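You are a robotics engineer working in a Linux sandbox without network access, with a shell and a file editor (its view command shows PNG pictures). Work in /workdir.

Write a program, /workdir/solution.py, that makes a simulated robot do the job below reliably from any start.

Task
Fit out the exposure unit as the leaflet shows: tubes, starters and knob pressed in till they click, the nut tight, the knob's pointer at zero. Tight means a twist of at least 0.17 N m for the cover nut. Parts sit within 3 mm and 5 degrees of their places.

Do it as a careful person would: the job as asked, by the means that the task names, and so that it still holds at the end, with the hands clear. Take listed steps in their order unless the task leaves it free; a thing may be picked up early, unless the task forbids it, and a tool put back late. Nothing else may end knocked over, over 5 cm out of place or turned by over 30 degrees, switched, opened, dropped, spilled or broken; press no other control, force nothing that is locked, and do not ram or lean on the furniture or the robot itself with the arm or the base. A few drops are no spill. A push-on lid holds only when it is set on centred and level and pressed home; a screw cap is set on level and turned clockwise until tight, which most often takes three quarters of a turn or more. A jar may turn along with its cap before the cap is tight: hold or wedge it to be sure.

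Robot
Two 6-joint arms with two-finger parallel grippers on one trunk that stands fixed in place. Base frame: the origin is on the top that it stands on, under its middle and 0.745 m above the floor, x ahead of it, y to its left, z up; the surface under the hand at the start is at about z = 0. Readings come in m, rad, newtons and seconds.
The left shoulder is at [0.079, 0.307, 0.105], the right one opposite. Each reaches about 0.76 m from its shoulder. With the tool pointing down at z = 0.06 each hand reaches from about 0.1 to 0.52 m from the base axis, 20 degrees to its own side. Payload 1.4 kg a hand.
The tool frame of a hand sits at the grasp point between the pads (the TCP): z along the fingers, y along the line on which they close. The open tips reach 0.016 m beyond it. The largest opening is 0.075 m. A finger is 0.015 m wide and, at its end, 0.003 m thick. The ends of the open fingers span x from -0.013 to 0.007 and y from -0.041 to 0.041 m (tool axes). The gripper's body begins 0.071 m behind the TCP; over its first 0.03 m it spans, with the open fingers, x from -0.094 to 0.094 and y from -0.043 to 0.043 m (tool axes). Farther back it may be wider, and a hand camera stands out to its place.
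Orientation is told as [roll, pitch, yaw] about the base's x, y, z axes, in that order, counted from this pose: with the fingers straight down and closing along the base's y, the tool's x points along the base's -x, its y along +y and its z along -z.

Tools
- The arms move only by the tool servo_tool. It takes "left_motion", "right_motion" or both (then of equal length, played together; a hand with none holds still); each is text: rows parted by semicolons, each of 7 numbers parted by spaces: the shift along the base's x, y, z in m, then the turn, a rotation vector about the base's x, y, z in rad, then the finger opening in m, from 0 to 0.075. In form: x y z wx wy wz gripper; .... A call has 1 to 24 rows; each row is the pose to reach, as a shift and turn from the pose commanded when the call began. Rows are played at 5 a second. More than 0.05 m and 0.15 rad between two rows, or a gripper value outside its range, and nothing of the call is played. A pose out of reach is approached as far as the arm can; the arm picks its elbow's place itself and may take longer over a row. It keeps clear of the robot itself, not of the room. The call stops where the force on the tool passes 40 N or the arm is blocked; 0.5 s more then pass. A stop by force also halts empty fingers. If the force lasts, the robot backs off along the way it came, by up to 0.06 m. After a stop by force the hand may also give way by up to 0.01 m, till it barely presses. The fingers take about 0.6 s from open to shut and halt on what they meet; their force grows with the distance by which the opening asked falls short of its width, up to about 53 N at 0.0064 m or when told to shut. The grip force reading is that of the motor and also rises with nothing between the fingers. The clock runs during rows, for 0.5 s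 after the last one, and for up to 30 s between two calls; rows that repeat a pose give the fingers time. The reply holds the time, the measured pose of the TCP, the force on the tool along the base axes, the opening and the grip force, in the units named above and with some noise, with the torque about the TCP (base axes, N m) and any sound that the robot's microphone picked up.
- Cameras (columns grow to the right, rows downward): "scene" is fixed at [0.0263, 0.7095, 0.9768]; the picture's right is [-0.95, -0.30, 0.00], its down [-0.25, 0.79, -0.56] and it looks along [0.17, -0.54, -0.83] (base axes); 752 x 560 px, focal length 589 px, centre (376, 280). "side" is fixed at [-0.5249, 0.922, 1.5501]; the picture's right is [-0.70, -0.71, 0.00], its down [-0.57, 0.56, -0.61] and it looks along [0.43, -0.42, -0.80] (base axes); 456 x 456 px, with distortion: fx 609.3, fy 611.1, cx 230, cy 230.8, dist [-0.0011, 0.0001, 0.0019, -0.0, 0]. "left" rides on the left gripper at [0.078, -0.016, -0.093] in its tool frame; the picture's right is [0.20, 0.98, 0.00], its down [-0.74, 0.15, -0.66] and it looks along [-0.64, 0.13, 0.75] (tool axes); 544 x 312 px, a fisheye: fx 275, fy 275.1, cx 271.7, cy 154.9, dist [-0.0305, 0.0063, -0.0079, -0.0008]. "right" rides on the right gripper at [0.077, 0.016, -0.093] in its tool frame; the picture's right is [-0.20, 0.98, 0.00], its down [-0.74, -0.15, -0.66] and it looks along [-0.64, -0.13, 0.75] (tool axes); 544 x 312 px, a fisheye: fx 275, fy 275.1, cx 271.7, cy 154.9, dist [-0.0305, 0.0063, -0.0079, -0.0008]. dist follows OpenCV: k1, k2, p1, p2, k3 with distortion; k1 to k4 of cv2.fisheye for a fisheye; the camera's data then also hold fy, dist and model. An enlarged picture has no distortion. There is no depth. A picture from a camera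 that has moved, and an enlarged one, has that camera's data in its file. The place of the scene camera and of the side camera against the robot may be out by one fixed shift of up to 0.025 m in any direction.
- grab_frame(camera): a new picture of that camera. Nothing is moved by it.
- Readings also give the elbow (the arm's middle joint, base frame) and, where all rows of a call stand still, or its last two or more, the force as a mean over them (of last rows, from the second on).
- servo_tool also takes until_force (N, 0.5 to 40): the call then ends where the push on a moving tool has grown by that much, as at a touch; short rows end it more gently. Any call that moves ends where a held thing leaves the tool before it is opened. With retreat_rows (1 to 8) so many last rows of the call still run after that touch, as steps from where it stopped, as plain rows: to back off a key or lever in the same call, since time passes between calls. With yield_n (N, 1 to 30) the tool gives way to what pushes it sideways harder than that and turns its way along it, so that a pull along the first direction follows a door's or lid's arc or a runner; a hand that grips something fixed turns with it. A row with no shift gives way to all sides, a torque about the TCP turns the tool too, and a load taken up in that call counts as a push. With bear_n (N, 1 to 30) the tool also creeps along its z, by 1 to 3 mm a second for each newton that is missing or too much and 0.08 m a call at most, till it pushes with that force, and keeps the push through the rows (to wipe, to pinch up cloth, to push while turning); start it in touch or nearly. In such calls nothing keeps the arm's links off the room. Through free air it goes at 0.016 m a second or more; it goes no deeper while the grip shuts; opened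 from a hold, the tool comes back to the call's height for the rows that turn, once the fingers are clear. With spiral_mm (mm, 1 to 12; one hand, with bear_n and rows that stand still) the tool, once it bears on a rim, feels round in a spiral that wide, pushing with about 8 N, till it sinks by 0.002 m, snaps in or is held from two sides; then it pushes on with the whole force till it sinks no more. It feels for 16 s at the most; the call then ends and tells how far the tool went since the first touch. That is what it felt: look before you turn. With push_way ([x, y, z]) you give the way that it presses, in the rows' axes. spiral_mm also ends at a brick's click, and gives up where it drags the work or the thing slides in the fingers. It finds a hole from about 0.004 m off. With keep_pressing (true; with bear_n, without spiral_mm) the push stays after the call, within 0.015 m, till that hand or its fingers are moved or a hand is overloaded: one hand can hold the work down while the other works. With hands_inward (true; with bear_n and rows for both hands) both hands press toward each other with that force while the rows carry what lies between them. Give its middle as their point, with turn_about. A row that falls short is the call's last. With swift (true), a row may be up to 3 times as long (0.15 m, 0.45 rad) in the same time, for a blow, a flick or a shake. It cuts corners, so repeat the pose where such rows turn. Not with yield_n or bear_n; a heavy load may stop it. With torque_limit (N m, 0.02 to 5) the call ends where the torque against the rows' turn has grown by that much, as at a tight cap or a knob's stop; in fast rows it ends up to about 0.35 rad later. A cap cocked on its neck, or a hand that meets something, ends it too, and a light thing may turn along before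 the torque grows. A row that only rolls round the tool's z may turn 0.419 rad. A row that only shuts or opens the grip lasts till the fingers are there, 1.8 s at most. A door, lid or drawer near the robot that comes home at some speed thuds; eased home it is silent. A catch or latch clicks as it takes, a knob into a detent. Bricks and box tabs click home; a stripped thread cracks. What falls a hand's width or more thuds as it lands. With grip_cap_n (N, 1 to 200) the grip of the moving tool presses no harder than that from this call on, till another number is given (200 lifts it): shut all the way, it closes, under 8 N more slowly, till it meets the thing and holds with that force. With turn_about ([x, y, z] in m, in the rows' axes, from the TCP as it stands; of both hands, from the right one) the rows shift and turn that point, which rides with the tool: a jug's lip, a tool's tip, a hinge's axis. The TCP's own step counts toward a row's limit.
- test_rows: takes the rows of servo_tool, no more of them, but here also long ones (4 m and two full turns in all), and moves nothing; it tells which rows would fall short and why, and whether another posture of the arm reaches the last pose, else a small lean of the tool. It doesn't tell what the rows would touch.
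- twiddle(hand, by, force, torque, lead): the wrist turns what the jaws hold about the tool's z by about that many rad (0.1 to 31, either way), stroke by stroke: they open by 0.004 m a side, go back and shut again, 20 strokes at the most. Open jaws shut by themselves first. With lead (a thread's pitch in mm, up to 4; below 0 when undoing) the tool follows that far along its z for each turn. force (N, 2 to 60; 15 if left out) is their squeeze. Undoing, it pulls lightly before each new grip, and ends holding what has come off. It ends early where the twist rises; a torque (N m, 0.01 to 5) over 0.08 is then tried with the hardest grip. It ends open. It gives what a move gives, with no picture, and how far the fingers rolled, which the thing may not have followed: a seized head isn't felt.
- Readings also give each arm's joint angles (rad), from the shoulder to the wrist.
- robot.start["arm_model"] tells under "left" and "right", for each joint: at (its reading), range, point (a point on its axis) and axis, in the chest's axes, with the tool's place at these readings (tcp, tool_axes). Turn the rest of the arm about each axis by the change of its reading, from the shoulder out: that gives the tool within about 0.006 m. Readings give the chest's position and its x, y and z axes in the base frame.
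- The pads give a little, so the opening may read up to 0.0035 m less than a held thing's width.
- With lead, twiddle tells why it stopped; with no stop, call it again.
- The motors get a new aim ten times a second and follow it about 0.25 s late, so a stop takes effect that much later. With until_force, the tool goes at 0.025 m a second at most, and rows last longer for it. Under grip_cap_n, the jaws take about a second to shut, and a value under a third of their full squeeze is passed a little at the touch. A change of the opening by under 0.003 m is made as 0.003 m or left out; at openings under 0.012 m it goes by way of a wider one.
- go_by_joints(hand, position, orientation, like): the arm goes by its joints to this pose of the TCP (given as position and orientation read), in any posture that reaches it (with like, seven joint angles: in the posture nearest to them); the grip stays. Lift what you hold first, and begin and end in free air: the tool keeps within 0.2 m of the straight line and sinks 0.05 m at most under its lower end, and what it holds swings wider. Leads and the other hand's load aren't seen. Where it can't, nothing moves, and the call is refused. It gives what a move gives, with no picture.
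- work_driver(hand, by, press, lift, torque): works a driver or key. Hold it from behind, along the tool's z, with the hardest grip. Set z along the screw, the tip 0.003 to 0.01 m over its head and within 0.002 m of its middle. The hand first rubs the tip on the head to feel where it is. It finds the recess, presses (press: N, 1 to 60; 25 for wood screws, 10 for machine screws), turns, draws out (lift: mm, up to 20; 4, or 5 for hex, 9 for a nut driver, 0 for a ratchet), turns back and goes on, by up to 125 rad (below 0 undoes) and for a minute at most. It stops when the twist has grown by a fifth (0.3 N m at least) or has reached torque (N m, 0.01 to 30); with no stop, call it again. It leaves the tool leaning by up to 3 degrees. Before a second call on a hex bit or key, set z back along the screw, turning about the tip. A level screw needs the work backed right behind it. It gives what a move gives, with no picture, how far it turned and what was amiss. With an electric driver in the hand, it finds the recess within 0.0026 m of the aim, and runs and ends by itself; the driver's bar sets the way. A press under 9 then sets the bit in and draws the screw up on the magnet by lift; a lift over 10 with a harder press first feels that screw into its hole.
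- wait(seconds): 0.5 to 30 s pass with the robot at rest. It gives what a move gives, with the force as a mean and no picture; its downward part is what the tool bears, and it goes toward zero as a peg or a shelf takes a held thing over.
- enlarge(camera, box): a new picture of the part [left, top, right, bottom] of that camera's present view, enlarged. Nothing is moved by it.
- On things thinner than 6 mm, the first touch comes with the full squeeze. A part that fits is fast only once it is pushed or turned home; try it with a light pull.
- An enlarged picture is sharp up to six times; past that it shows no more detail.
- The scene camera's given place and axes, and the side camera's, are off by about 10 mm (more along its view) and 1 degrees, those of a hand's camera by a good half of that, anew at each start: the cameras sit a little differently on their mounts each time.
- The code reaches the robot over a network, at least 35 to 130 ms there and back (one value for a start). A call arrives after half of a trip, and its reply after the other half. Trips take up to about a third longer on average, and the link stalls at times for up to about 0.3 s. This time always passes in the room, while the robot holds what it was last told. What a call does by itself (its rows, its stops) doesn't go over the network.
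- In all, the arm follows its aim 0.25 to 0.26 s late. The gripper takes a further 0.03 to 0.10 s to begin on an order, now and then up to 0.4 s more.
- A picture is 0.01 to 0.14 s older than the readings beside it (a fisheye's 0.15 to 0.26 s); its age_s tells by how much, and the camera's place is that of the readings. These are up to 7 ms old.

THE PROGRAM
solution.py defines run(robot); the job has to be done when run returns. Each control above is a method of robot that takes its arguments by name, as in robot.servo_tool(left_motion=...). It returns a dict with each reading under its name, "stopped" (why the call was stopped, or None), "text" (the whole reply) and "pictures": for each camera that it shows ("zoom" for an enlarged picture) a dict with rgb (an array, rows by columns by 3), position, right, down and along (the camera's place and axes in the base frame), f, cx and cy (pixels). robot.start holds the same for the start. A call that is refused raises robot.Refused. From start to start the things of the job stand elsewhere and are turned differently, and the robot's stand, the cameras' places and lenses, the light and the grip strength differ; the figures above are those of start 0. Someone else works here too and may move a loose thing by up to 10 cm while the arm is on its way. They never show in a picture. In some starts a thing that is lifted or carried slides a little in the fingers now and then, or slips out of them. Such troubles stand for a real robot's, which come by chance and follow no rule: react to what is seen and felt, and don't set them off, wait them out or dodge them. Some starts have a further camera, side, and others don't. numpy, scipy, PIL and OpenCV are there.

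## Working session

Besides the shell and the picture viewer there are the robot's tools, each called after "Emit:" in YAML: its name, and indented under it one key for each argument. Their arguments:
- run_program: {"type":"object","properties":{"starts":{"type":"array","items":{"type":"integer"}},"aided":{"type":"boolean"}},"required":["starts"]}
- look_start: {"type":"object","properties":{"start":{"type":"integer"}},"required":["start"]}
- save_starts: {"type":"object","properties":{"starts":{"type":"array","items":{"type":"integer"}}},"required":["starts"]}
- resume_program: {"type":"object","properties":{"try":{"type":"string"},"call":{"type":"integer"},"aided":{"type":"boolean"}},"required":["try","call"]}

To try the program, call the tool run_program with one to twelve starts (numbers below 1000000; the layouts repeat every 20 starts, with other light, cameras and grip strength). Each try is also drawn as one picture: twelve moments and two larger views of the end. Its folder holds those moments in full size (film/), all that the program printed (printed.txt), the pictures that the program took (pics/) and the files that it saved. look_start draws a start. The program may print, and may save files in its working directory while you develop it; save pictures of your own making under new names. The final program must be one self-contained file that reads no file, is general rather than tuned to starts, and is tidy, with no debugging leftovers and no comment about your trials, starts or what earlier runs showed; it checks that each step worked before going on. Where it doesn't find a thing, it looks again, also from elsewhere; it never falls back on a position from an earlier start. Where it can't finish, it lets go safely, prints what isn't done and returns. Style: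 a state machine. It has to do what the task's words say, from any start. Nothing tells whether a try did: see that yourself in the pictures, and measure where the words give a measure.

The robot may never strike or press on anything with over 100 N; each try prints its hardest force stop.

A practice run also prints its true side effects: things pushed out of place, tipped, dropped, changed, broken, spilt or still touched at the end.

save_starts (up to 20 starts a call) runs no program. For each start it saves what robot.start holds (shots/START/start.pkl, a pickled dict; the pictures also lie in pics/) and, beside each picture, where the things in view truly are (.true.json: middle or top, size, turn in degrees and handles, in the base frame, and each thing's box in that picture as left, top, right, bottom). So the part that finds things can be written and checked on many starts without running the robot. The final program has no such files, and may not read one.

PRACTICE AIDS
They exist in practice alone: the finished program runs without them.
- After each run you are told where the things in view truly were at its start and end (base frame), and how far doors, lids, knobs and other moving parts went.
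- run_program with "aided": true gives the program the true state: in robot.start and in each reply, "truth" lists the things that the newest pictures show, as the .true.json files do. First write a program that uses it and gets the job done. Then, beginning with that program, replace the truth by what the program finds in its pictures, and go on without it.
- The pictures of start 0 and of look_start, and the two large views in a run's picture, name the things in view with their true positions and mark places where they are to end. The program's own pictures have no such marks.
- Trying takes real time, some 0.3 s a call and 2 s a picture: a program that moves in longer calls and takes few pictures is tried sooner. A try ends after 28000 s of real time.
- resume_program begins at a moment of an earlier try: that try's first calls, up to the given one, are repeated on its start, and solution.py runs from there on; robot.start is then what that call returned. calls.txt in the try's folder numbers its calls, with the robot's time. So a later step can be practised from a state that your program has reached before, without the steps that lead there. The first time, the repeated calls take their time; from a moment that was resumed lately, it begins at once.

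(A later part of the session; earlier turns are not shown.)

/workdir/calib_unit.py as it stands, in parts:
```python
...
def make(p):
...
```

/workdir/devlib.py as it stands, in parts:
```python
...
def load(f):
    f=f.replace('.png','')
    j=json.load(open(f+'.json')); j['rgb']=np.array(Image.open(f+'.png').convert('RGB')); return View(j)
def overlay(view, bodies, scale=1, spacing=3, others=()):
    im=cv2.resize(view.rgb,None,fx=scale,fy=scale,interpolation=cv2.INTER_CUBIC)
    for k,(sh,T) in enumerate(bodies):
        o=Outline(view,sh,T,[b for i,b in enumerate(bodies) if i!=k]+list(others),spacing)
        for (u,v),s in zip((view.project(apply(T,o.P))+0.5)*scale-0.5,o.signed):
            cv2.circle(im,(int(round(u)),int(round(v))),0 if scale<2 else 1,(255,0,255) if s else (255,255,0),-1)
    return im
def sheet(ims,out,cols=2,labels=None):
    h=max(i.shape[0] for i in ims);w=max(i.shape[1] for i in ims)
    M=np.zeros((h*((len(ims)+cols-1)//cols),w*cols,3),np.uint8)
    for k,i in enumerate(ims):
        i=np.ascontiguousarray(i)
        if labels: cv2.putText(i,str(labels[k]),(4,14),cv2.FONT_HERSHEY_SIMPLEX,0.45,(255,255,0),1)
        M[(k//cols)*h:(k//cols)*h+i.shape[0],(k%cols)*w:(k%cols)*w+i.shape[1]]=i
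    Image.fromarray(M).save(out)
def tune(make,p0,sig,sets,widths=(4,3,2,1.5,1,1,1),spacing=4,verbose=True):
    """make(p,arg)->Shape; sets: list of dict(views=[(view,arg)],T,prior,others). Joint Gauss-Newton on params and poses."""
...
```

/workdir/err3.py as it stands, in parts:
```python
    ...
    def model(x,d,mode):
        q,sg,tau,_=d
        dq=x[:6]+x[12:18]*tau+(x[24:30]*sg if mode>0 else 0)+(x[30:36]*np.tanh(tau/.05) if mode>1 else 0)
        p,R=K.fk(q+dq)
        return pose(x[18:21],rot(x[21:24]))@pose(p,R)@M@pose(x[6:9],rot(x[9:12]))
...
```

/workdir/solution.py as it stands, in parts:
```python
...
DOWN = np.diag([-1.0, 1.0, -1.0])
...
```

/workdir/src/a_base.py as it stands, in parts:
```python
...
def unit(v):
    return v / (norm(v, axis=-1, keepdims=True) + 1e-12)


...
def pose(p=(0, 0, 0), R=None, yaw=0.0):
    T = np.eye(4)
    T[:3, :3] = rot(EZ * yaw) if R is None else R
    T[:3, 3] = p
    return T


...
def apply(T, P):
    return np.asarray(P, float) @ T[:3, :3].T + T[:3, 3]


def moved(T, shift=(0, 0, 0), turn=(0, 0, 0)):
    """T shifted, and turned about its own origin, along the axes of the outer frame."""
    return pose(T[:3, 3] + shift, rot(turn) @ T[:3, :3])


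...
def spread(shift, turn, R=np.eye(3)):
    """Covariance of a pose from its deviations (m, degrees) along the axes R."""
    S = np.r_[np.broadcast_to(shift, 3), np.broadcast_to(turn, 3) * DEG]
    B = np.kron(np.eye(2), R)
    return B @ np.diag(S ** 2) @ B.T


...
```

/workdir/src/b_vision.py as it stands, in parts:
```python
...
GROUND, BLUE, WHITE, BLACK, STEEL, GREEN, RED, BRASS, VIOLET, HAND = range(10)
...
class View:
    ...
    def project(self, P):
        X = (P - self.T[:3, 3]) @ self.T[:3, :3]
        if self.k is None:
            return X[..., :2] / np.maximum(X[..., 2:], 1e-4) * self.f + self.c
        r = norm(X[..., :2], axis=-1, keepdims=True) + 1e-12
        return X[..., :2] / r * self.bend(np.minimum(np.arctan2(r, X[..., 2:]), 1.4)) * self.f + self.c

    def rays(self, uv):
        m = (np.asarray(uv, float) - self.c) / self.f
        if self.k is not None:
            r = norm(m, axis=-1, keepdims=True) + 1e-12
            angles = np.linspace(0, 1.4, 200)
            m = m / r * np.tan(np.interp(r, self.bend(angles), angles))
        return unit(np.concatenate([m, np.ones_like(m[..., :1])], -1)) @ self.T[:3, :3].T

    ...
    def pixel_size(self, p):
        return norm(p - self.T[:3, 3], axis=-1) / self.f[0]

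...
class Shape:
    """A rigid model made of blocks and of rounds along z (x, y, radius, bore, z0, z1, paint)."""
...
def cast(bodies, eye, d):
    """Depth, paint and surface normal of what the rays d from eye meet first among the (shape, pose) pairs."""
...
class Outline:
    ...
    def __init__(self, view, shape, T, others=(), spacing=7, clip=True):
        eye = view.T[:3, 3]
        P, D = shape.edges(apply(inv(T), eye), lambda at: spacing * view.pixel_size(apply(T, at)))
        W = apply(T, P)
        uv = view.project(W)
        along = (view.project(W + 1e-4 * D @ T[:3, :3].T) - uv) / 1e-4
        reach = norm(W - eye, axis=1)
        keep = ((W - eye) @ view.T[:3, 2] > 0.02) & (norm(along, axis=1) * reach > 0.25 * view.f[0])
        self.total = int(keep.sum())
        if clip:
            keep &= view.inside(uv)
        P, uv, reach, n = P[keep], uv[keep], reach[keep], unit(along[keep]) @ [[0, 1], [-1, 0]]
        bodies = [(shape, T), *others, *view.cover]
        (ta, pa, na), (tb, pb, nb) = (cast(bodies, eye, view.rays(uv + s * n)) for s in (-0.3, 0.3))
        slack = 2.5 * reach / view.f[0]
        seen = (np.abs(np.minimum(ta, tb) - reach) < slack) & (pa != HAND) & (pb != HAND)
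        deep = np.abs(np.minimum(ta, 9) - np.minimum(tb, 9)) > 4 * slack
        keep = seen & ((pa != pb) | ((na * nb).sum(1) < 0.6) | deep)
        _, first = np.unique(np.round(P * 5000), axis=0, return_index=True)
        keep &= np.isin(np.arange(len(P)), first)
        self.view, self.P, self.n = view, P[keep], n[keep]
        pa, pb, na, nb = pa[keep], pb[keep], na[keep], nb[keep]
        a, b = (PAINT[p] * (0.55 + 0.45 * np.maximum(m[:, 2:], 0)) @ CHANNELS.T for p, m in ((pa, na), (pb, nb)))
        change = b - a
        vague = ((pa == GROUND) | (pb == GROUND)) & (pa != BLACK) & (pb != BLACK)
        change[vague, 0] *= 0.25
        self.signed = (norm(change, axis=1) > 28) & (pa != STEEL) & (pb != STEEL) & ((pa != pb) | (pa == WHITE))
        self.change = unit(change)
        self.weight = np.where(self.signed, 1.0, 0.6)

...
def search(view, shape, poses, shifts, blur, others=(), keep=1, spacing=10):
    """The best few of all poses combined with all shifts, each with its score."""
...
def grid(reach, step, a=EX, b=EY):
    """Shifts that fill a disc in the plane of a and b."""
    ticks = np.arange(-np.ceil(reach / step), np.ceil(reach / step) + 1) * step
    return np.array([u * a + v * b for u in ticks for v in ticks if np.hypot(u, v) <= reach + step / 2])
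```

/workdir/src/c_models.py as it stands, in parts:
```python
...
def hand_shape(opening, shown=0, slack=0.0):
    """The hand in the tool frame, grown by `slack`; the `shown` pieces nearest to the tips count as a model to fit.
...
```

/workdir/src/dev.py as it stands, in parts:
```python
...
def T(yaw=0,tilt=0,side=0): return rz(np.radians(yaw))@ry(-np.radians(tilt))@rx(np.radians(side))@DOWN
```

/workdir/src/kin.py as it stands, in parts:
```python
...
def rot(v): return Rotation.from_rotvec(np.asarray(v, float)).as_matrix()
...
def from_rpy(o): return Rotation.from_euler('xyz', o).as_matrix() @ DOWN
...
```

View /workdir/pics/m.png

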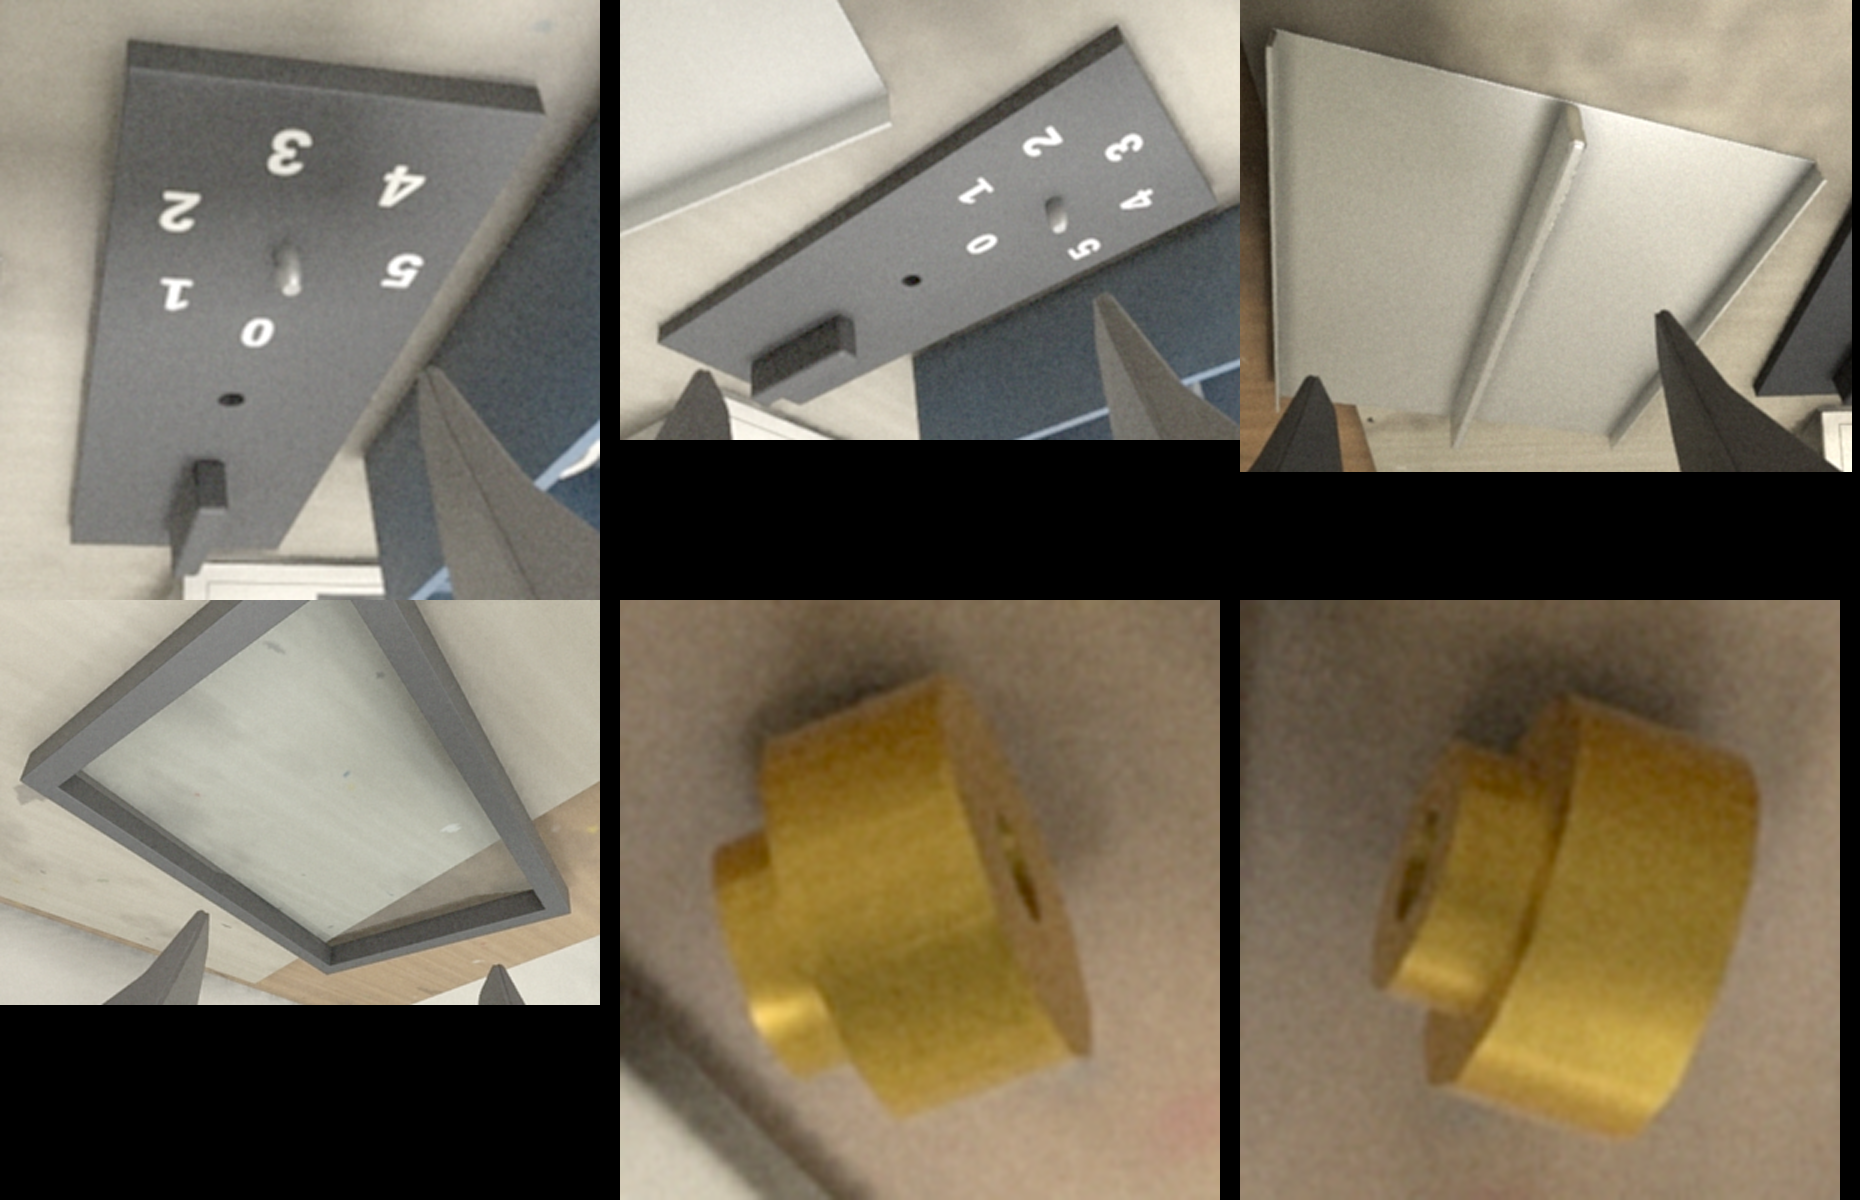

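```bash
cd /workdir && cat > t4.py <<'EOF'
exec(open('/workdir/devlib.py').read())
sys.path.insert(0,'src'); import kin
log=pickle.load(open('runs/005_start5/log.pkl','rb')); by={e['n']:e for e in log}
truth=json.load(open('shots/5/pics/000_scene.true.json'))['things']
for t in truth: print(t['name'],t['centre'],t['yaw'],t['tilt'])
F=np.diag([1,-1,1,1.]);G=np.diag([-1,1,1,1.])
def view(n,h):
    v=load(f'runs/005_start5/pics/{n:03d}_zoom')
    M=MOUNT if h=='left' else F@MOUNT@G
    off=pose(np.array([-5.9,-1.8,6.6] if h=='left' else [-4.1,-.9,4.2])/1000)
    v.cover=[(hand_shape(.075,0,.001),v.T@inv(M)@off)]
    return v
def th(n,k=0): t=[t for t in truth if t['name']==n][k]; return np.array(t['centre']),t['yaw']*DEG
def cover(p,a=None):
    z=-.013;t=z+p['t']
    return Shape([box(-.095,.095,-.038,.038,z,t,BLACK),box(p['h0'],p['h1'],-p['hw'],p['hw'],t,z+p['hz'],BLACK)],[(p['sx'],0,p['sr'],0,t,z+p['sz'],STEEL),(p['ox'],0,p['or'],0,t,t+1e-4,STEEL)])
def refl(p,a=None):
    z=-.012;t=z+p['t'];L=p['L'];W=.0945
    return Shape([box(-W,W,-L,L,z,t,STEEL),box(-p['rw'],p['rw'],-p['rl'],p['rl'],t,z+p['rz'],STEEL)]+[box(s*W,s*(W-p['lw']),-L,L,t,z+p['lz'],STEEL) for s in (-1,1)])
def pane(p,a=None):
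    z=-.009;X=p['X'];Y=.119;w=p['w'];t=z+p['h']
    return Shape([box(s*X,s*(X-w),-Y,Y,z,t,BLACK) for s in (-1,1)]+[box(-X+w,X-w,s*Y,s*(Y-w),z,t,BLACK) for s in (-1,1)])
def nut(p,a=None): return Shape([],[(0,0,.012,p['b'],p['m'],p['top'],BRASS),(0,0,p['r'],p['b'],-p['top'],p['m'],BRASS)])
def knob(p,a=None): return Shape([box(p['x0'],p['x1'],-p['w'],p['w'],p['h'],p['h']+.0003,WHITE)],[(0,0,.015,0,-p['h'],p['h'],RED)])
def starter(p,a=None): r=p['r'];return Shape([],[(0,0,r,0,-.0175,p['g0'],WHITE),(0,0,r,0,p['g0'],p['g1'],GREEN),(0,0,r,0,p['g1'],.0175,WHITE)])
def tube(p,a=None): r=p['r'];return Shape([],[(0,0,r,0,-p['c'],p['c'],VIOLET)]+[(0,0,p['rc'],0,*sorted((s*p['c'],s*.106)),STEEL) for s in (-1,1)])
def start(v,sh,Ts,reach=.05):
    px=v.pixel_size(Ts[0][:3,3]); c=unit(Ts[0][:3,3]-v.T[:3,3])
    bs=search(v,sh,[moved(T,c*d) for T in Ts for d in (-.015,0,.015)],grid(reach,4*px,v.T[:3,0],v.T[:3,1]),3,keep=4,spacing=8)
    fs=[Fit([v],sh,b[1],spread(.015,4),spacing=4) for b in bs]; f=max(fs,key=lambda f:f.support); print('  start',[round(f.support,2) for f in fs]); return dict(views=[(v,None)],T=f.T,prior=spread(.02,4))
yaws=lambda c,y,R=np.eye(3),ds=(-6,-3,0,3,6):[pose(c,rot(EZ*(y+d*DEG))@R) for d in ds]
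LY=rot(EY*np.pi/2); ims=[]
def do(make,p0,sig,sets):
    p=tune(make,p0,sig,sets,spacing=3)
    for s in sets:
        v=s['views'][0][0]; c=v.project(s['T'][:3,3]); sh=make(p); uv=v.project(apply(s['T'],sh.points)); r=min(260,np.abs(uv-c).max()+10)
        sc=max(1,int(200/r)); im=overlay(v,[(sh,s['T'])],sc,4); im=cv2.getRectSubPix(im,(int(2*r*sc),)*2,tuple(c*sc)); ims.append(cv2.resize(im,(440,440),interpolation=cv2.INTER_AREA))
p0={'t':.007,'h0':.029,'h1':.079,'hw':.005,'hz':.026,'sx':-.055,'sr':.003,'sz':.018,'ox':0,'or':.0035};c,y=th('timer cover')
do(cover,p0,{k:.003 for k in p0},[start(view(n,'right'),cover(p0),yaws(c,y+np.pi/2)) for n in (25,28)])
p0=dict(t=.0015,L=.0925,rw=.003,rl=.0925,rz=.024,lw=.0015,lz=.012);c,y=th('reflector')
do(refl,p0,{k:.002 for k in p0},[start(view(n,'right'),refl(p0),yaws(c,y+np.pi/2)) for n in (21,23)])
p0=dict(X=.095,w=.012,h=.018);c,y=th('framed pane')
do(pane,p0,{k:.002 for k in p0},[start(view(n,'left'),pane(p0),yaws(c,y+np.pi/2)) for n in (31,34)])
p0=dict(b=.003,m=-.003,top=.008,r=.007);c,y=th('cover nut')
do(nut,p0,{k:.002 for k in p0},[start(view(n,'right'),nut(p0),yaws(c,0,LY,range(0,360,20)),.04) for n in (11,14)])
p0=dict(x0=.002,x1=.0135,w=.0012,h=.009);c,y=th('timer knob')
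do(knob,p0,{k:.002 for k in p0},[start(view(n,'right'),knob(p0),yaws(c,0,np.eye(3),range(0,360,20)),.04) for n in (18,)])
p0=dict(r=.0105,g0=.003,g1=.0105);c,y=th('lamp starter',1)
do(starter,p0,{k:.002 for k in p0},[start(view(n,'right'),starter(p0),yaws(c,0,LY,range(0,360,20)),.04) for n in (16,)])
p0=dict(r=.0075,rc=.0075,c=.096);c,y=th('ultraviolet tube',0)
do(tube,p0,{k:.002 for k in p0},[start(view(n,'left'),tube(p0),yaws(c,y,LY),.02) for n in (39,)])
sheet(ims,'pics/m.png',4)
EOF
time python3 t4.py
```

```text
reflector [0.465, -0.142, 0.021] -15.0 0
timer cover [0.44, 0.033, 0.022] -90.0 0
framed pane [0.534, 0.647, 0.018] -106.0 0
cover nut [0.165, -0.05, 0.011] 75.0 90
timer knob [0.235, -0.125, 0.018] -160.0 0
ultraviolet tube [0.216, 0.575, 0.028] -90.0 0
lamp starter [0.256, 0.057, 0.02] -159.0 90
ultraviolet tube [0.252, 0.575, 0.028] -90.0 0
lamp starter [0.297, -0.001, 0.02] -59.0 90
ultraviolet tube [0.288, 0.575, 0.028] -90.0 0
lamp starter [0.307, -0.155, 0.02] 14.0 90
ultraviolet tube [0.324, 0.575, 0.028] -90.0 0
lamp starter [0.28, -0.202, 0.02] -108.0 90
exposure unit [0.38, 0.25, 0.042] -90.0 0
exposure unit job board [0.47, 0.25, 0.005] -90.0 0
exposure unit leaflet [0.651, 0.25, 0.142] -90.0 0
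  start [0.63, 0.63, 0.63, 0.63]
  start [0.68, 0.65, 0.67, 0.67]
support 0.68 t=8.86(0.26) h0=30.59(0.71) h1=79.95(1.11) hw=4.32(0.26) hz=26.19(0.47) sx=-56.42(0.56) sr=1.90(0.33) sz=18.61(0.78) ox=-0.36(0.69) or=3.17(0.43)
  start [0.67, 0.67, 0.67, 0.67]
  start [0.7, 0.7, 0.7, 0.7]
support 0.78 t=0.38(0.38) L=92.69(0.45) rw=1.70(0.13) rl=92.45(0.62) rz=23.26(0.54) lw=0.81(0.64) lz=11.53(0.45)
  start [0.76, 0.76, 0.76, 0.76]
  start [0.33, 0.32, 0.33, 0.3]
support 0.57 X=94.84(0.43) w=11.89(0.16) h=17.37(0.32)
  start [0.64, 0.64, 0.64, 0.29]
  start [0.59, 0.48, 0.39, 0.25]
support 0.64 b=3.43(0.43) m=-3.07(0.18) top=8.31(0.20) r=7.46(0.33)
  start [0.81, 0.77, 0.62, 0.77]
support 0.83 x0=2.00(0.30) x1=13.59(0.32) w=1.40(0.15) h=8.82(0.44)
  start [0.79, 0.79, 0.75, 0.75]
support 0.87 r=10.43(1.03) g0=3.40(0.21) g1=10.46(0.23)
  start [0.46, 0.56, 0.45, 0.52]
support 0.62 r=7.69(0.99) rc=7.24(1.19) c=97.57(0.74)
real	0m26.537s
user	0m26.500s
sys	0m0.176s
```

View /workdir/pics/m.png

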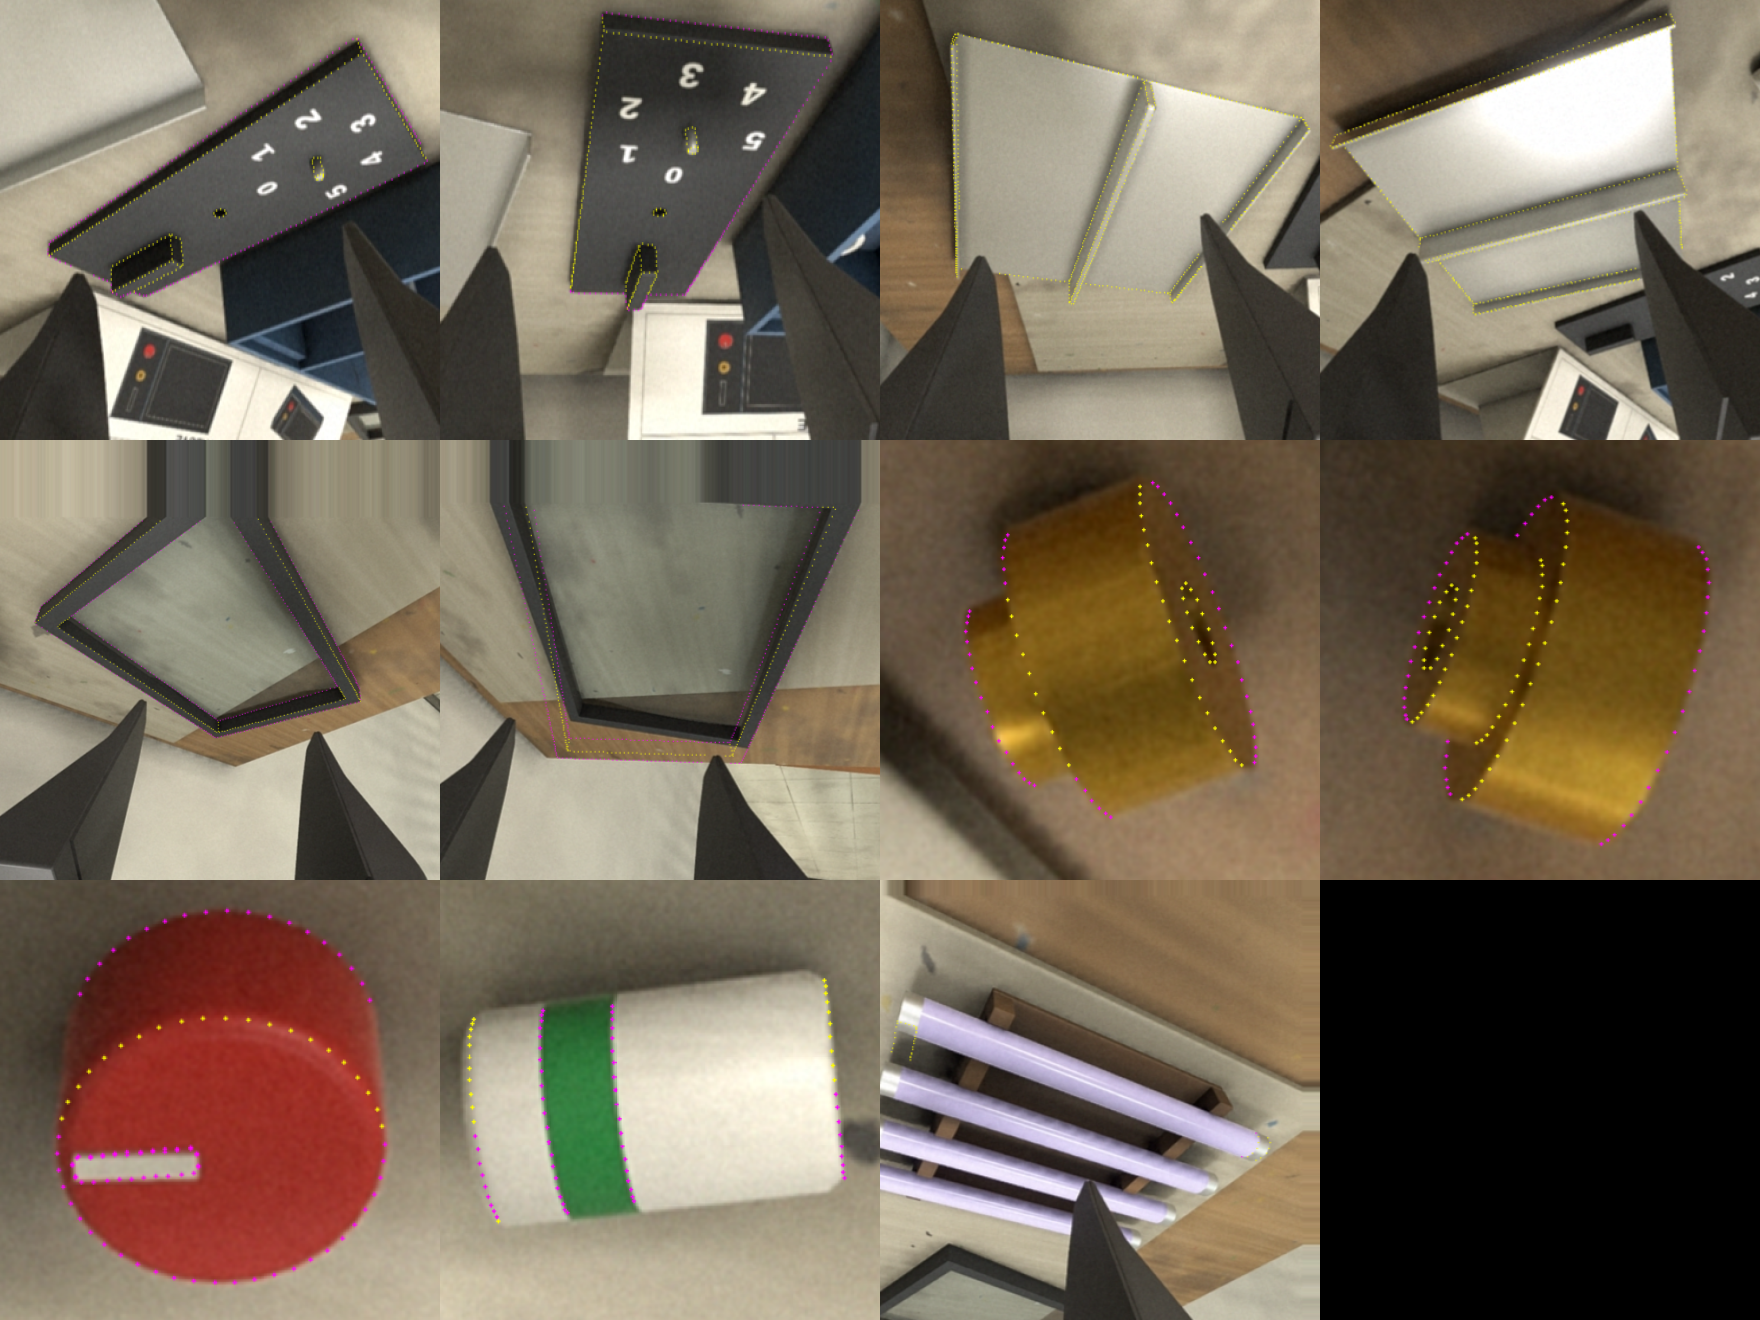

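```bash
cd /workdir && python3 - <<'EOF'
s=open('src/b_vision.py').read()
old=s[s.index("        (ta, pa, na), (tb, pb, nb) = (cast("):s.index("        _, first = np.unique")]
new='''        pixel, rays = reach / view.f[0], [view.rays(uv + s * n) for s in (-0.3, 0.3)]
        (ta, pa, na), (tb, pb, nb) = (cast(bodies, eye, d) for d in rays)
        behind = (np.minimum([ta, tb], 9) - reach) / pixel
        touch = (np.abs(behind * (np.array(rays) * [na, nb]).sum(2)) < 1) & (np.abs(behind) < 25)
        seen = touch.any(0) & (touch | (behind > -2.5)).all(0) & (pa != HAND) & (pb != HAND)
        keep = seen & ((pa != pb) | ((na * nb).sum(1) < 0.6) | (~touch & (behind > 10)).any(0))
'''
s=s.replace(old,new)
open('src/b_vision.py','w').write(s)
EOF
sed -i 's/for n in (31,34)/for n in (31,)/' t4.py; python3 t4.py | tail -15
cat > src/d_linkage.py <<'EOF'
# ---------------------------------------------------------------- arm geometry

class Linkage:
    """Closed-form kinematics of an arm, for one set of joint angles or for many at once.

    The right arm is the mirror image of the left one. Poses are in the robot's base frame."""

    REACH, UPPER, FORE, WRIST, TOOL = 0.02, 0.264, np.array([-0.06, 0.245]), 0.074, np.array([0.044, 0, 0.1662])

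    def __init__(self, model, chest, side):
        self.mirror = np.outer([1, side, 1, 1], [1, side, 1, 1])
        self.foot = (np.array([*model["point"][0][:2], model["point"][1][2]]) + chest) * (1, side, 1)
        self.low, self.high = np.array(model["range"])[[0, 1, 3, 4, 5, 6]].T
        self.side = side

    def frames(self, q):
        """For a left arm: a point on each joint's axis, those axes, and the tool's pose."""
        yaw, shoulder, elbow, wrist, swing, roll = np.moveaxis(np.asarray(q, float)[..., None], -2, 0)
        out = np.cos(yaw) * EX - np.sin(yaw) * EY
        across = np.cross(EZ, out)

        def pitched(angle):
            return np.cos(angle) * out - np.sin(angle) * EZ, np.sin(angle) * out + np.cos(angle) * EZ

        fore, hand = pitched(shoulder + elbow), pitched(shoulder + elbow + wrist)
        p2 = self.foot + self.REACH * out
        p3 = p2 + self.UPPER * pitched(shoulder)[1]
        p4 = p3 + self.FORE[0] * fore[0] + self.FORE[1] * fore[1]
        p5 = p4 + self.WRIST * hand[1]
        z = np.sin(swing) * hand[1] - np.cos(swing) * across
        x = np.cos(roll) * hand[0] - np.sin(roll) * np.cross(z, hand[0])
        T = np.zeros(z.shape[:-1] + (4, 4))
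        T[..., :3, :] = np.stack([x, np.cross(z, x), z, p5 + self.TOOL[0] * x + self.TOOL[2] * z], -1)
        T[..., 3, 3] = 1
        points = np.stack([self.foot + 0 * out, p2, p3, p4, p5, p5], -2)
        return points, np.stack([0 * out - EZ, across, across, across, -hand[0], -z], -2), T

    def forward(self, q):
        return self.frames(q)[2] * self.mirror

    def joints(self, q):
        """The places of the joints and their axes."""
        points, axes, _ = self.frames(q)
        return points * (1, self.side, 1), axes * (self.side, 1, self.side)

    def inverse(self, T):
        """The joint angles for tool poses T; not a number where a pose is out of reach."""
        T = T * self.mirror
        x, z = T[..., :3, 0], T[..., :3, 2]
        w = T[..., :3, 3] - self.TOOL[0] * x - self.TOOL[2] * z - self.foot
        out = unit(w * (1, 1, 0))
        across = np.cross(EZ, out)
        swing = np.arccos(np.clip(-(z * across).sum(-1), -1, 1))
        pitch = np.arctan2(-(z * out).sum(-1), -z[..., 2]) + np.pi
        rest = np.cos(pitch)[..., None] * out - np.sin(pitch)[..., None] * EZ
        roll = np.arctan2(-(x * np.cross(z, rest)).sum(-1), (x * rest).sum(-1))
        r = (w * out).sum(-1) - self.REACH - self.WRIST * np.sin(pitch)
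        h = w[..., 2] - self.WRIST * np.cos(pitch)
        fore = norm(self.FORE)
        cosine = (r * r + h * h - self.UPPER ** 2 - fore ** 2) / (2 * self.UPPER * fore)
        bend = np.arccos(np.where(np.abs(cosine) < 1, cosine, np.nan))
        shoulder = np.arctan2(r, h) - np.arctan2(fore * np.sin(bend), self.UPPER + fore * np.cos(bend))
        elbow = bend - np.arctan2(*self.FORE)
        return np.stack([np.arctan2(-out[..., 1], out[..., 0]), shoulder, elbow, pitch - shoulder - elbow, swing, roll], -1)

    def room(self, q):
        """How far the joint angles are from their limits and from the stretched elbow."""
        low = np.maximum(self.low, (-2.0, -1.3, 0.55, -1.5, 0.5, -3))
        return np.nan_to_num(np.minimum(q - low, self.high - q).min(-1), nan=-9.0)

    def weight_torques(self, q):
        """The torque of the arm's own weight about each joint."""
        points, axes, T = self.frames(q)
        p2, p3, p4, p5 = (points[..., k, :] for k in (1, 2, 3, 4))
        masses = [(1, 1.0, (p2 + p3) / 2), (2, 0.9, (p3 + p4) / 2), (2, 0.45, p4), (3, 0.4, p5), (5, 0.9, p5 + 0.05 * T[..., :3, 2])]
        return sum((axes * np.cross(at[..., None, :] - points, -9.8 * kg * EZ)).sum(-1) * (np.arange(6) <= last)
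                   for last, kg, at in masses)
EOF
cat > t1.py <<'EOF'
exec(open('/workdir/devlib.py').read())
sys.path.insert(0,'src'); import kin
st=pickle.load(open('shots/0/start.pkl','rb')); log=pickle.load(open('runs/004_start0/log.pkl','rb'))
for h,side in (('left',1),('right',-1)):
    L=Linkage(st['arm_model'][h],np.array(st['chest position']),side); print(L.low,L.high)
    S=[e for e in log if h+'_position' in e]
    q=np.array([e[h+'_joint angles'] for e in S])[:,kin.J]; T=np.array([pose(e[h+'_position'],kin.from_rpy(e[h+'_orientation'])) for e in S])
    E=np.array([gap(a,b) for a,b in zip(L.forward(q),T)]); print(E.mean(0)*1e3,E.std(0)*1e3)
    d=L.inverse(T)-q; print(d.mean(0)*1e3,d.std(0)*1e3, np.abs(L.inverse(L.forward(q))-q).max())
    P,A=L.joints(q[3]); T0=L.forward(q[3])
    print(np.abs(np.array([gap(L.forward(q[3]+1e-6*e),T0)/1e-6 for e in np.eye(6)])-np.c_[np.cross(A,T0[:3,3]-P),A]).max(), L.weight_torques(q[3]))
EOF
python3 t1.py
```

```text
support 0.69 t=8.50(0.26) h0=30.22(0.75) h1=79.24(1.12) hw=4.30(0.28) hz=26.13(0.49) sx=-56.84(0.59) sr=2.51(0.35) sz=17.74(0.91) ox=-0.96(0.71) or=3.08(0.47)
  start [0.67, 0.67, 0.67, 0.67]
  start [0.7, 0.7, 0.7, 0.7]
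support 0.80 t=0.49(0.41) L=91.90(0.45) rw=1.75(0.13) rl=91.72(0.61) rz=22.32(0.55) lw=2.60(0.64) lz=11.39(0.45)
  start [0.76, 0.76, 0.76, 0.76]
support 0.77 X=94.90(0.52) w=11.82(0.17) h=17.42(0.32)
  start [0.6, 0.6, 0.59, 0.23]
  start [0.57, 0.47, 0.39, 0.48]
support 0.63 b=3.43(0.42) m=-3.09(0.14) top=8.32(0.11) r=7.53(0.16)
  start [0.79, 0.76, 0.6, 0.76]
support 0.81 x0=2.00(0.29) x1=13.51(0.30) w=1.40(0.15) h=8.58(0.29)
  start [0.75, 0.75, 0.67, 0.75]
support 0.83 r=10.93(0.14) g0=3.40(0.21) g1=10.48(0.23)
  start [0.59, 0.59, 0.57, 0.59]
support 0.63 r=7.75(0.17) rc=7.83(0.41) c=97.89(0.55)
[-2.5831 -1.5359  0.0349 -1.5359  0.0349 -2.0595] [3.0194 2.0595 3.0543 1.5359 3.1067 2.0595]
[-0.1086 -0.0379 -0.0423 -0.1     0.233  -0.39  ] [0.2042 0.1611 0.2147 0.8178 0.872  1.102 ]
[-0.0767  0.2326 -0.3707 -0.1751  0.1496  0.2941] [0.4697 0.8035 0.9977 0.7971 0.7486 1.1365] 9.405698442321864e-12
1.2596233012196478e-07 [ 0.      3.3202  5.8219  0.4091 -0.0405 -0.    ]
[-2.5831 -1.5359  0.0349 -1.5359  0.0349 -2.0595] [3.0194 2.0595 3.0543 1.5359 3.1067 2.0595]
[ 0.0497 -0.0267 -0.2044 -0.3687  0.0576 -0.8403] [0.1787 0.2007 0.1969 0.7173 0.9629 0.8364]
[-0.0055 -0.4734 -0.1859  0.396  -0.4749 -0.8213] [0.7894 0.827  1.0491 1.1143 0.572  0.7907] 6.368905403064673e-12
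1.695683114477653e-07 [ 0.      8.9429  5.4054 -0.0172  0.007  -0.    ]
```

View /workdir/pics/m.png

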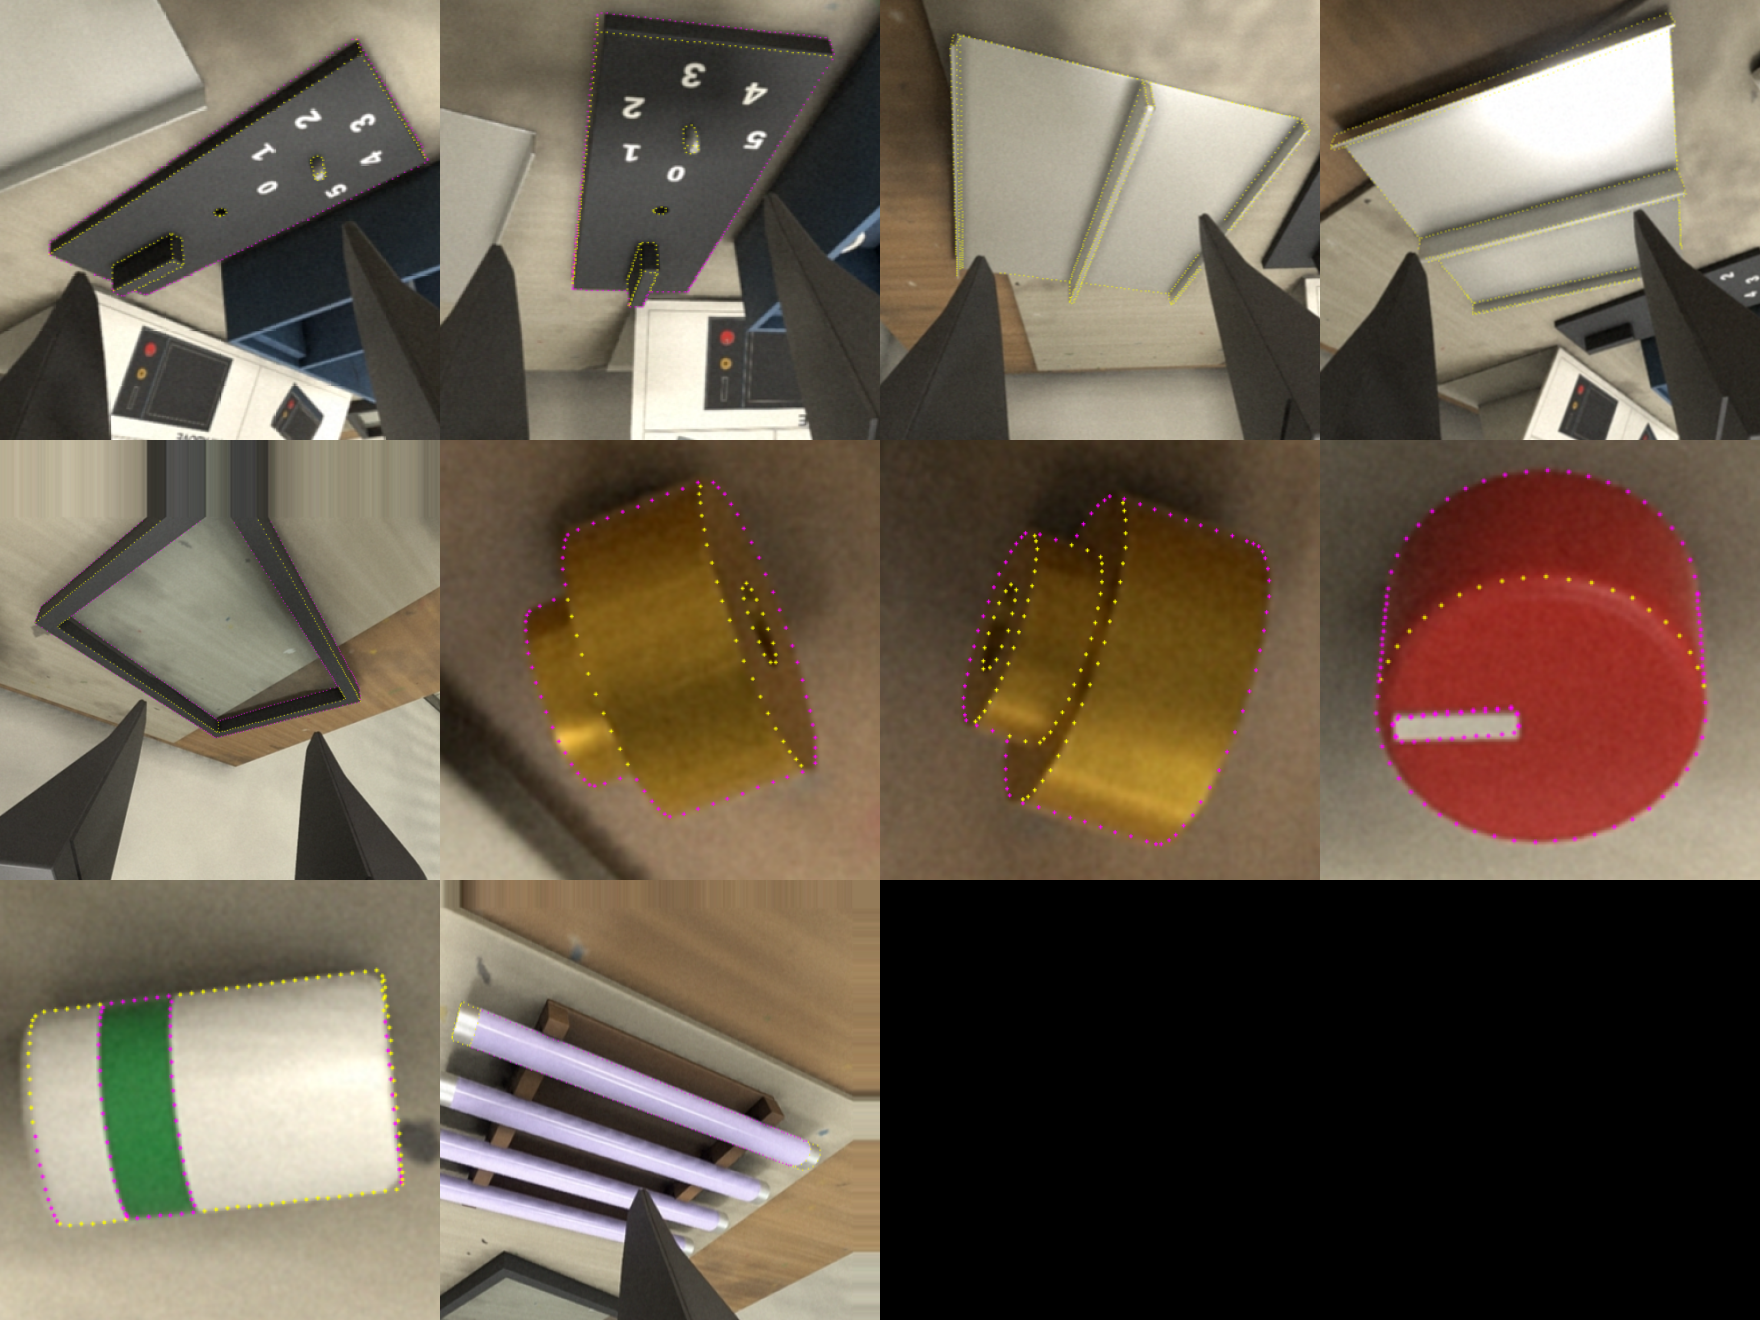

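```bash
cd /workdir
cat > exp5.py <<'EOF'
import pickle
def run(robot):
    st=robot.start; log=[]; R=dict(st)
    U=np.array([t for t in st['truth'] if t['name']=='exposure unit'][0]['centre'])*(1,1,0)
    def rd(h): return pose(R[h+'_position'],Rotation.from_euler('xyz',R[h+'_orientation']).as_matrix()@DOWN)
    L={h:Linkage(st['arm_model'][h],np.array(st['chest position']),s) for h,s in (('left',1),('right',-1))}
    aim={h:L[h].inverse(rd(h)) for h in L}
    def go(h,q,n=None,hold=1):
        T0=L[h].forward(aim[h]); n=n or int(np.abs(q-aim[h]).sum()/0.11)+1
        rows=[np.r_[gap(L[h].forward(aim[h]+(q-aim[h])*k/n),T0),0.075] for k in list(range(1,n+1))+[n]*hold]
        if len(rows)>24:
            go(h,(q+aim[h])/2); return go(h,q)
        r=robot.servo_tool(**{h+'_motion':';'.join(' '.join('%.5f'%x for x in row) for row in rows)}); R.update(r); aim[h]=q.copy()
        if r['stopped']: print(r['text'])
    def stairs(h,T,tag):
        q=L[h].inverse(T); go(h,q); go(h,q+0.04)
        for k in list(range(1,11))+list(range(9,-1,-1)):
            go(h,q+0.04-0.008*k*np.array([.4,1,1,1,1,1]),1)
            p=robot.enlarge(camera=h,box=[150,0,394,244])['pictures']['zoom']
            log.append(dict(h=h,tag=tag,aim=aim[h].copy(),q=L[h].inverse(rd(h)),p={a:b for a,b in p.items()}))
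        p=L[h].inverse(rd(h)); go(h,p-[0,0.5,0,0,0,0])
    stairs('left',pose(U+(-0.02,0.1,0.13),rot(EY*-0.1)@DOWN),'a')
    stairs('left',pose(U+(-0.03,0.12,0.13),rot(EY*-0.1)@rot(-EZ*np.pi/2)@DOWN),'b')
    go('left',aim['left']*[0,1,1,1,1,0]+[-0.5,0,0,0,0,0])
    stairs('right',pose(U+(-0.05,-0.13,0.12),rot(EZ*0.7)@rot(EY*-0.3)@DOWN),'c')
    pickle.dump((U,log),open('log.pkl','wb'))
EOF
cat src/[a-d]_*.py exp5.py > solution.py
```

```text
(no output)
```

Emit:
run_program:
  starts: [0,12]
  aided: true

```text
start 0: the program ran to its end; ended at 99 s after 130 calls; force stops 0; side effects: none; picture: runs/007_start0/film.png
truly, at the start (base frame, m): reflector middle [0.472, -0.3, 0.021], turned -106.0 degrees; timer cover middle [0.39, -0.117, 0.022], turned -90.0 degrees; framed pane middle [0.506, 0.464, 0.018], turned -87.0 degrees; cover nut middle [0.177, -0.223, 0.017], turned 39.0 degrees; timer knob middle [0.198, -0.288, 0.018], turned -22.0 degrees; ultraviolet tube middle [0.166, 0.425, 0.028], turned -90.0 degrees; lamp starter middle [0.289, -0.208, 0.02], turned -168.0 degrees; ultraviolet tube middle [0.202, 0.425, 0.028], turned -90.0 degrees; lamp starter middle [0.245, -0.229, 0.027], turned -90.0 degrees; ultraviolet tube middle [0.238, 0.425, 0.028], turned -90.0 degrees; lamp starter middle [0.248, -0.268, 0.02], turned -114.0 degrees; ultraviolet tube middle [0.274, 0.425, 0.028], turned -90.0 degrees; lamp starter middle [0.233, -0.361, 0.02], turned 162.0 degrees; tube rest middle [0.22, 0.425, 0.018], turned -90.0 degrees; exposure unit job board middle [0.42, 0.1, 0.005], turned -90.0 degrees; exposure unit middle [0.33, 0.1, 0.042], turned -90.0 degrees
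truly, at the end (base frame, m): reflector middle [0.472, -0.3, 0.021], turned -106.0 degrees; timer cover middle [0.39, -0.117, 0.022], turned -90.0 degrees; framed pane middle [0.506, 0.464, 0.018], turned -87.0 degrees; cover nut middle [0.177, -0.223, 0.017], turned 39.0 degrees; timer knob middle [0.198, -0.288, 0.018], turned -22.0 degrees; ultraviolet tube middle [0.166, 0.425, 0.028], turned -90.0 degrees; lamp starter middle [0.289, -0.208, 0.02], turned -168.0 degrees; ultraviolet tube middle [0.202, 0.425, 0.028], turned -90.0 degrees; lamp starter middle [0.245, -0.229, 0.027], turned -90.0 degrees; ultraviolet tube middle [0.238, 0.425, 0.028], turned -90.0 degrees; lamp starter middle [0.248, -0.268, 0.02], turned -114.0 degrees; ultraviolet tube middle [0.274, 0.425, 0.028], turned -90.0 degrees; lamp starter middle [0.233, -0.361, 0.02], turned 162.0 degrees; tube rest middle [0.22, 0.425, 0.018], turned -90.0 degrees; exposure unit middle [0.33, 0.1, 0.042], turned -90.0 degrees; exposure unit job board middle [0.42, 0.1, 0.005], turned -90.0 degrees

start 12: the program ran to its end; ended at 97 s after 130 calls; force stops 0; side effects: none; picture: runs/007_start12/film.png
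truly, at the start (base frame, m): reflector middle [0.389, -0.3, 0.021], turned -96.0 degrees; timer cover middle [0.39, -0.117, 0.022], turned -90.0 degrees; framed pane middle [0.457, 0.51, 0.018], turned -23.0 degrees; cover nut middle [0.162, -0.219, 0.017], turned 125.0 degrees; timer knob middle [0.139, -0.323, 0.018], turned -9.0 degrees; ultraviolet tube middle [0.166, 0.425, 0.028], turned -90.0 degrees; lamp starter middle [0.211, -0.104, 0.02], turned 73.0 degrees; ultraviolet tube middle [0.202, 0.425, 0.028], turned -90.0 degrees; lamp starter middle [0.219, -0.228, 0.02], turned 55.0 degrees; ultraviolet tube middle [0.238, 0.425, 0.028], turned -90.0 degrees; lamp starter middle [0.245, -0.283, 0.027], turned -90.0 degrees; ultraviolet tube middle [0.274, 0.425, 0.028], turned -90.0 degrees; lamp starter middle [0.202, -0.34, 0.02], turned 173.0 degrees; tube rest middle [0.22, 0.425, 0.018], turned -90.0 degrees; exposure unit middle [0.33, 0.1, 0.042], turned -90.0 degrees; exposure unit job board middle [0.42, 0.1, 0.005], turned -90.0 degrees
truly, at the end (base frame, m): reflector middle [0.389, -0.3, 0.021], turned -96.0 degrees; timer cover middle [0.39, -0.117, 0.022], turned -90.0 degrees; framed pane middle [0.457, 0.51, 0.018], turned -23.0 degrees; cover nut middle [0.162, -0.219, 0.017], turned 125.0 degrees; timer knob middle [0.139, -0.323, 0.018], turned -9.0 degrees; ultraviolet tube middle [0.166, 0.425, 0.028], turned -90.0 degrees; lamp starter middle [0.211, -0.104, 0.02], turned 73.0 degrees; ultraviolet tube middle [0.202, 0.425, 0.028], turned -90.0 degrees; lamp starter middle [0.219, -0.228, 0.02], turned 55.0 degrees; ultraviolet tube middle [0.238, 0.425, 0.028], turned -90.0 degrees; lamp starter middle [0.245, -0.283,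 0.027], turned -90.0 degrees; ultraviolet tube middle [0.274, 0.425, 0.028], turned -90.0 degrees; lamp starter middle [0.202, -0.34, 0.02], turned 173.0 degrees; tube rest middle [0.22, 0.425, 0.018], turned -90.0 degrees; exposure unit middle [0.33, 0.1, 0.042], turned -90.0 degrees; exposure unit job board middle [0.42, 0.1, 0.005], turned -90.0 degrees
```

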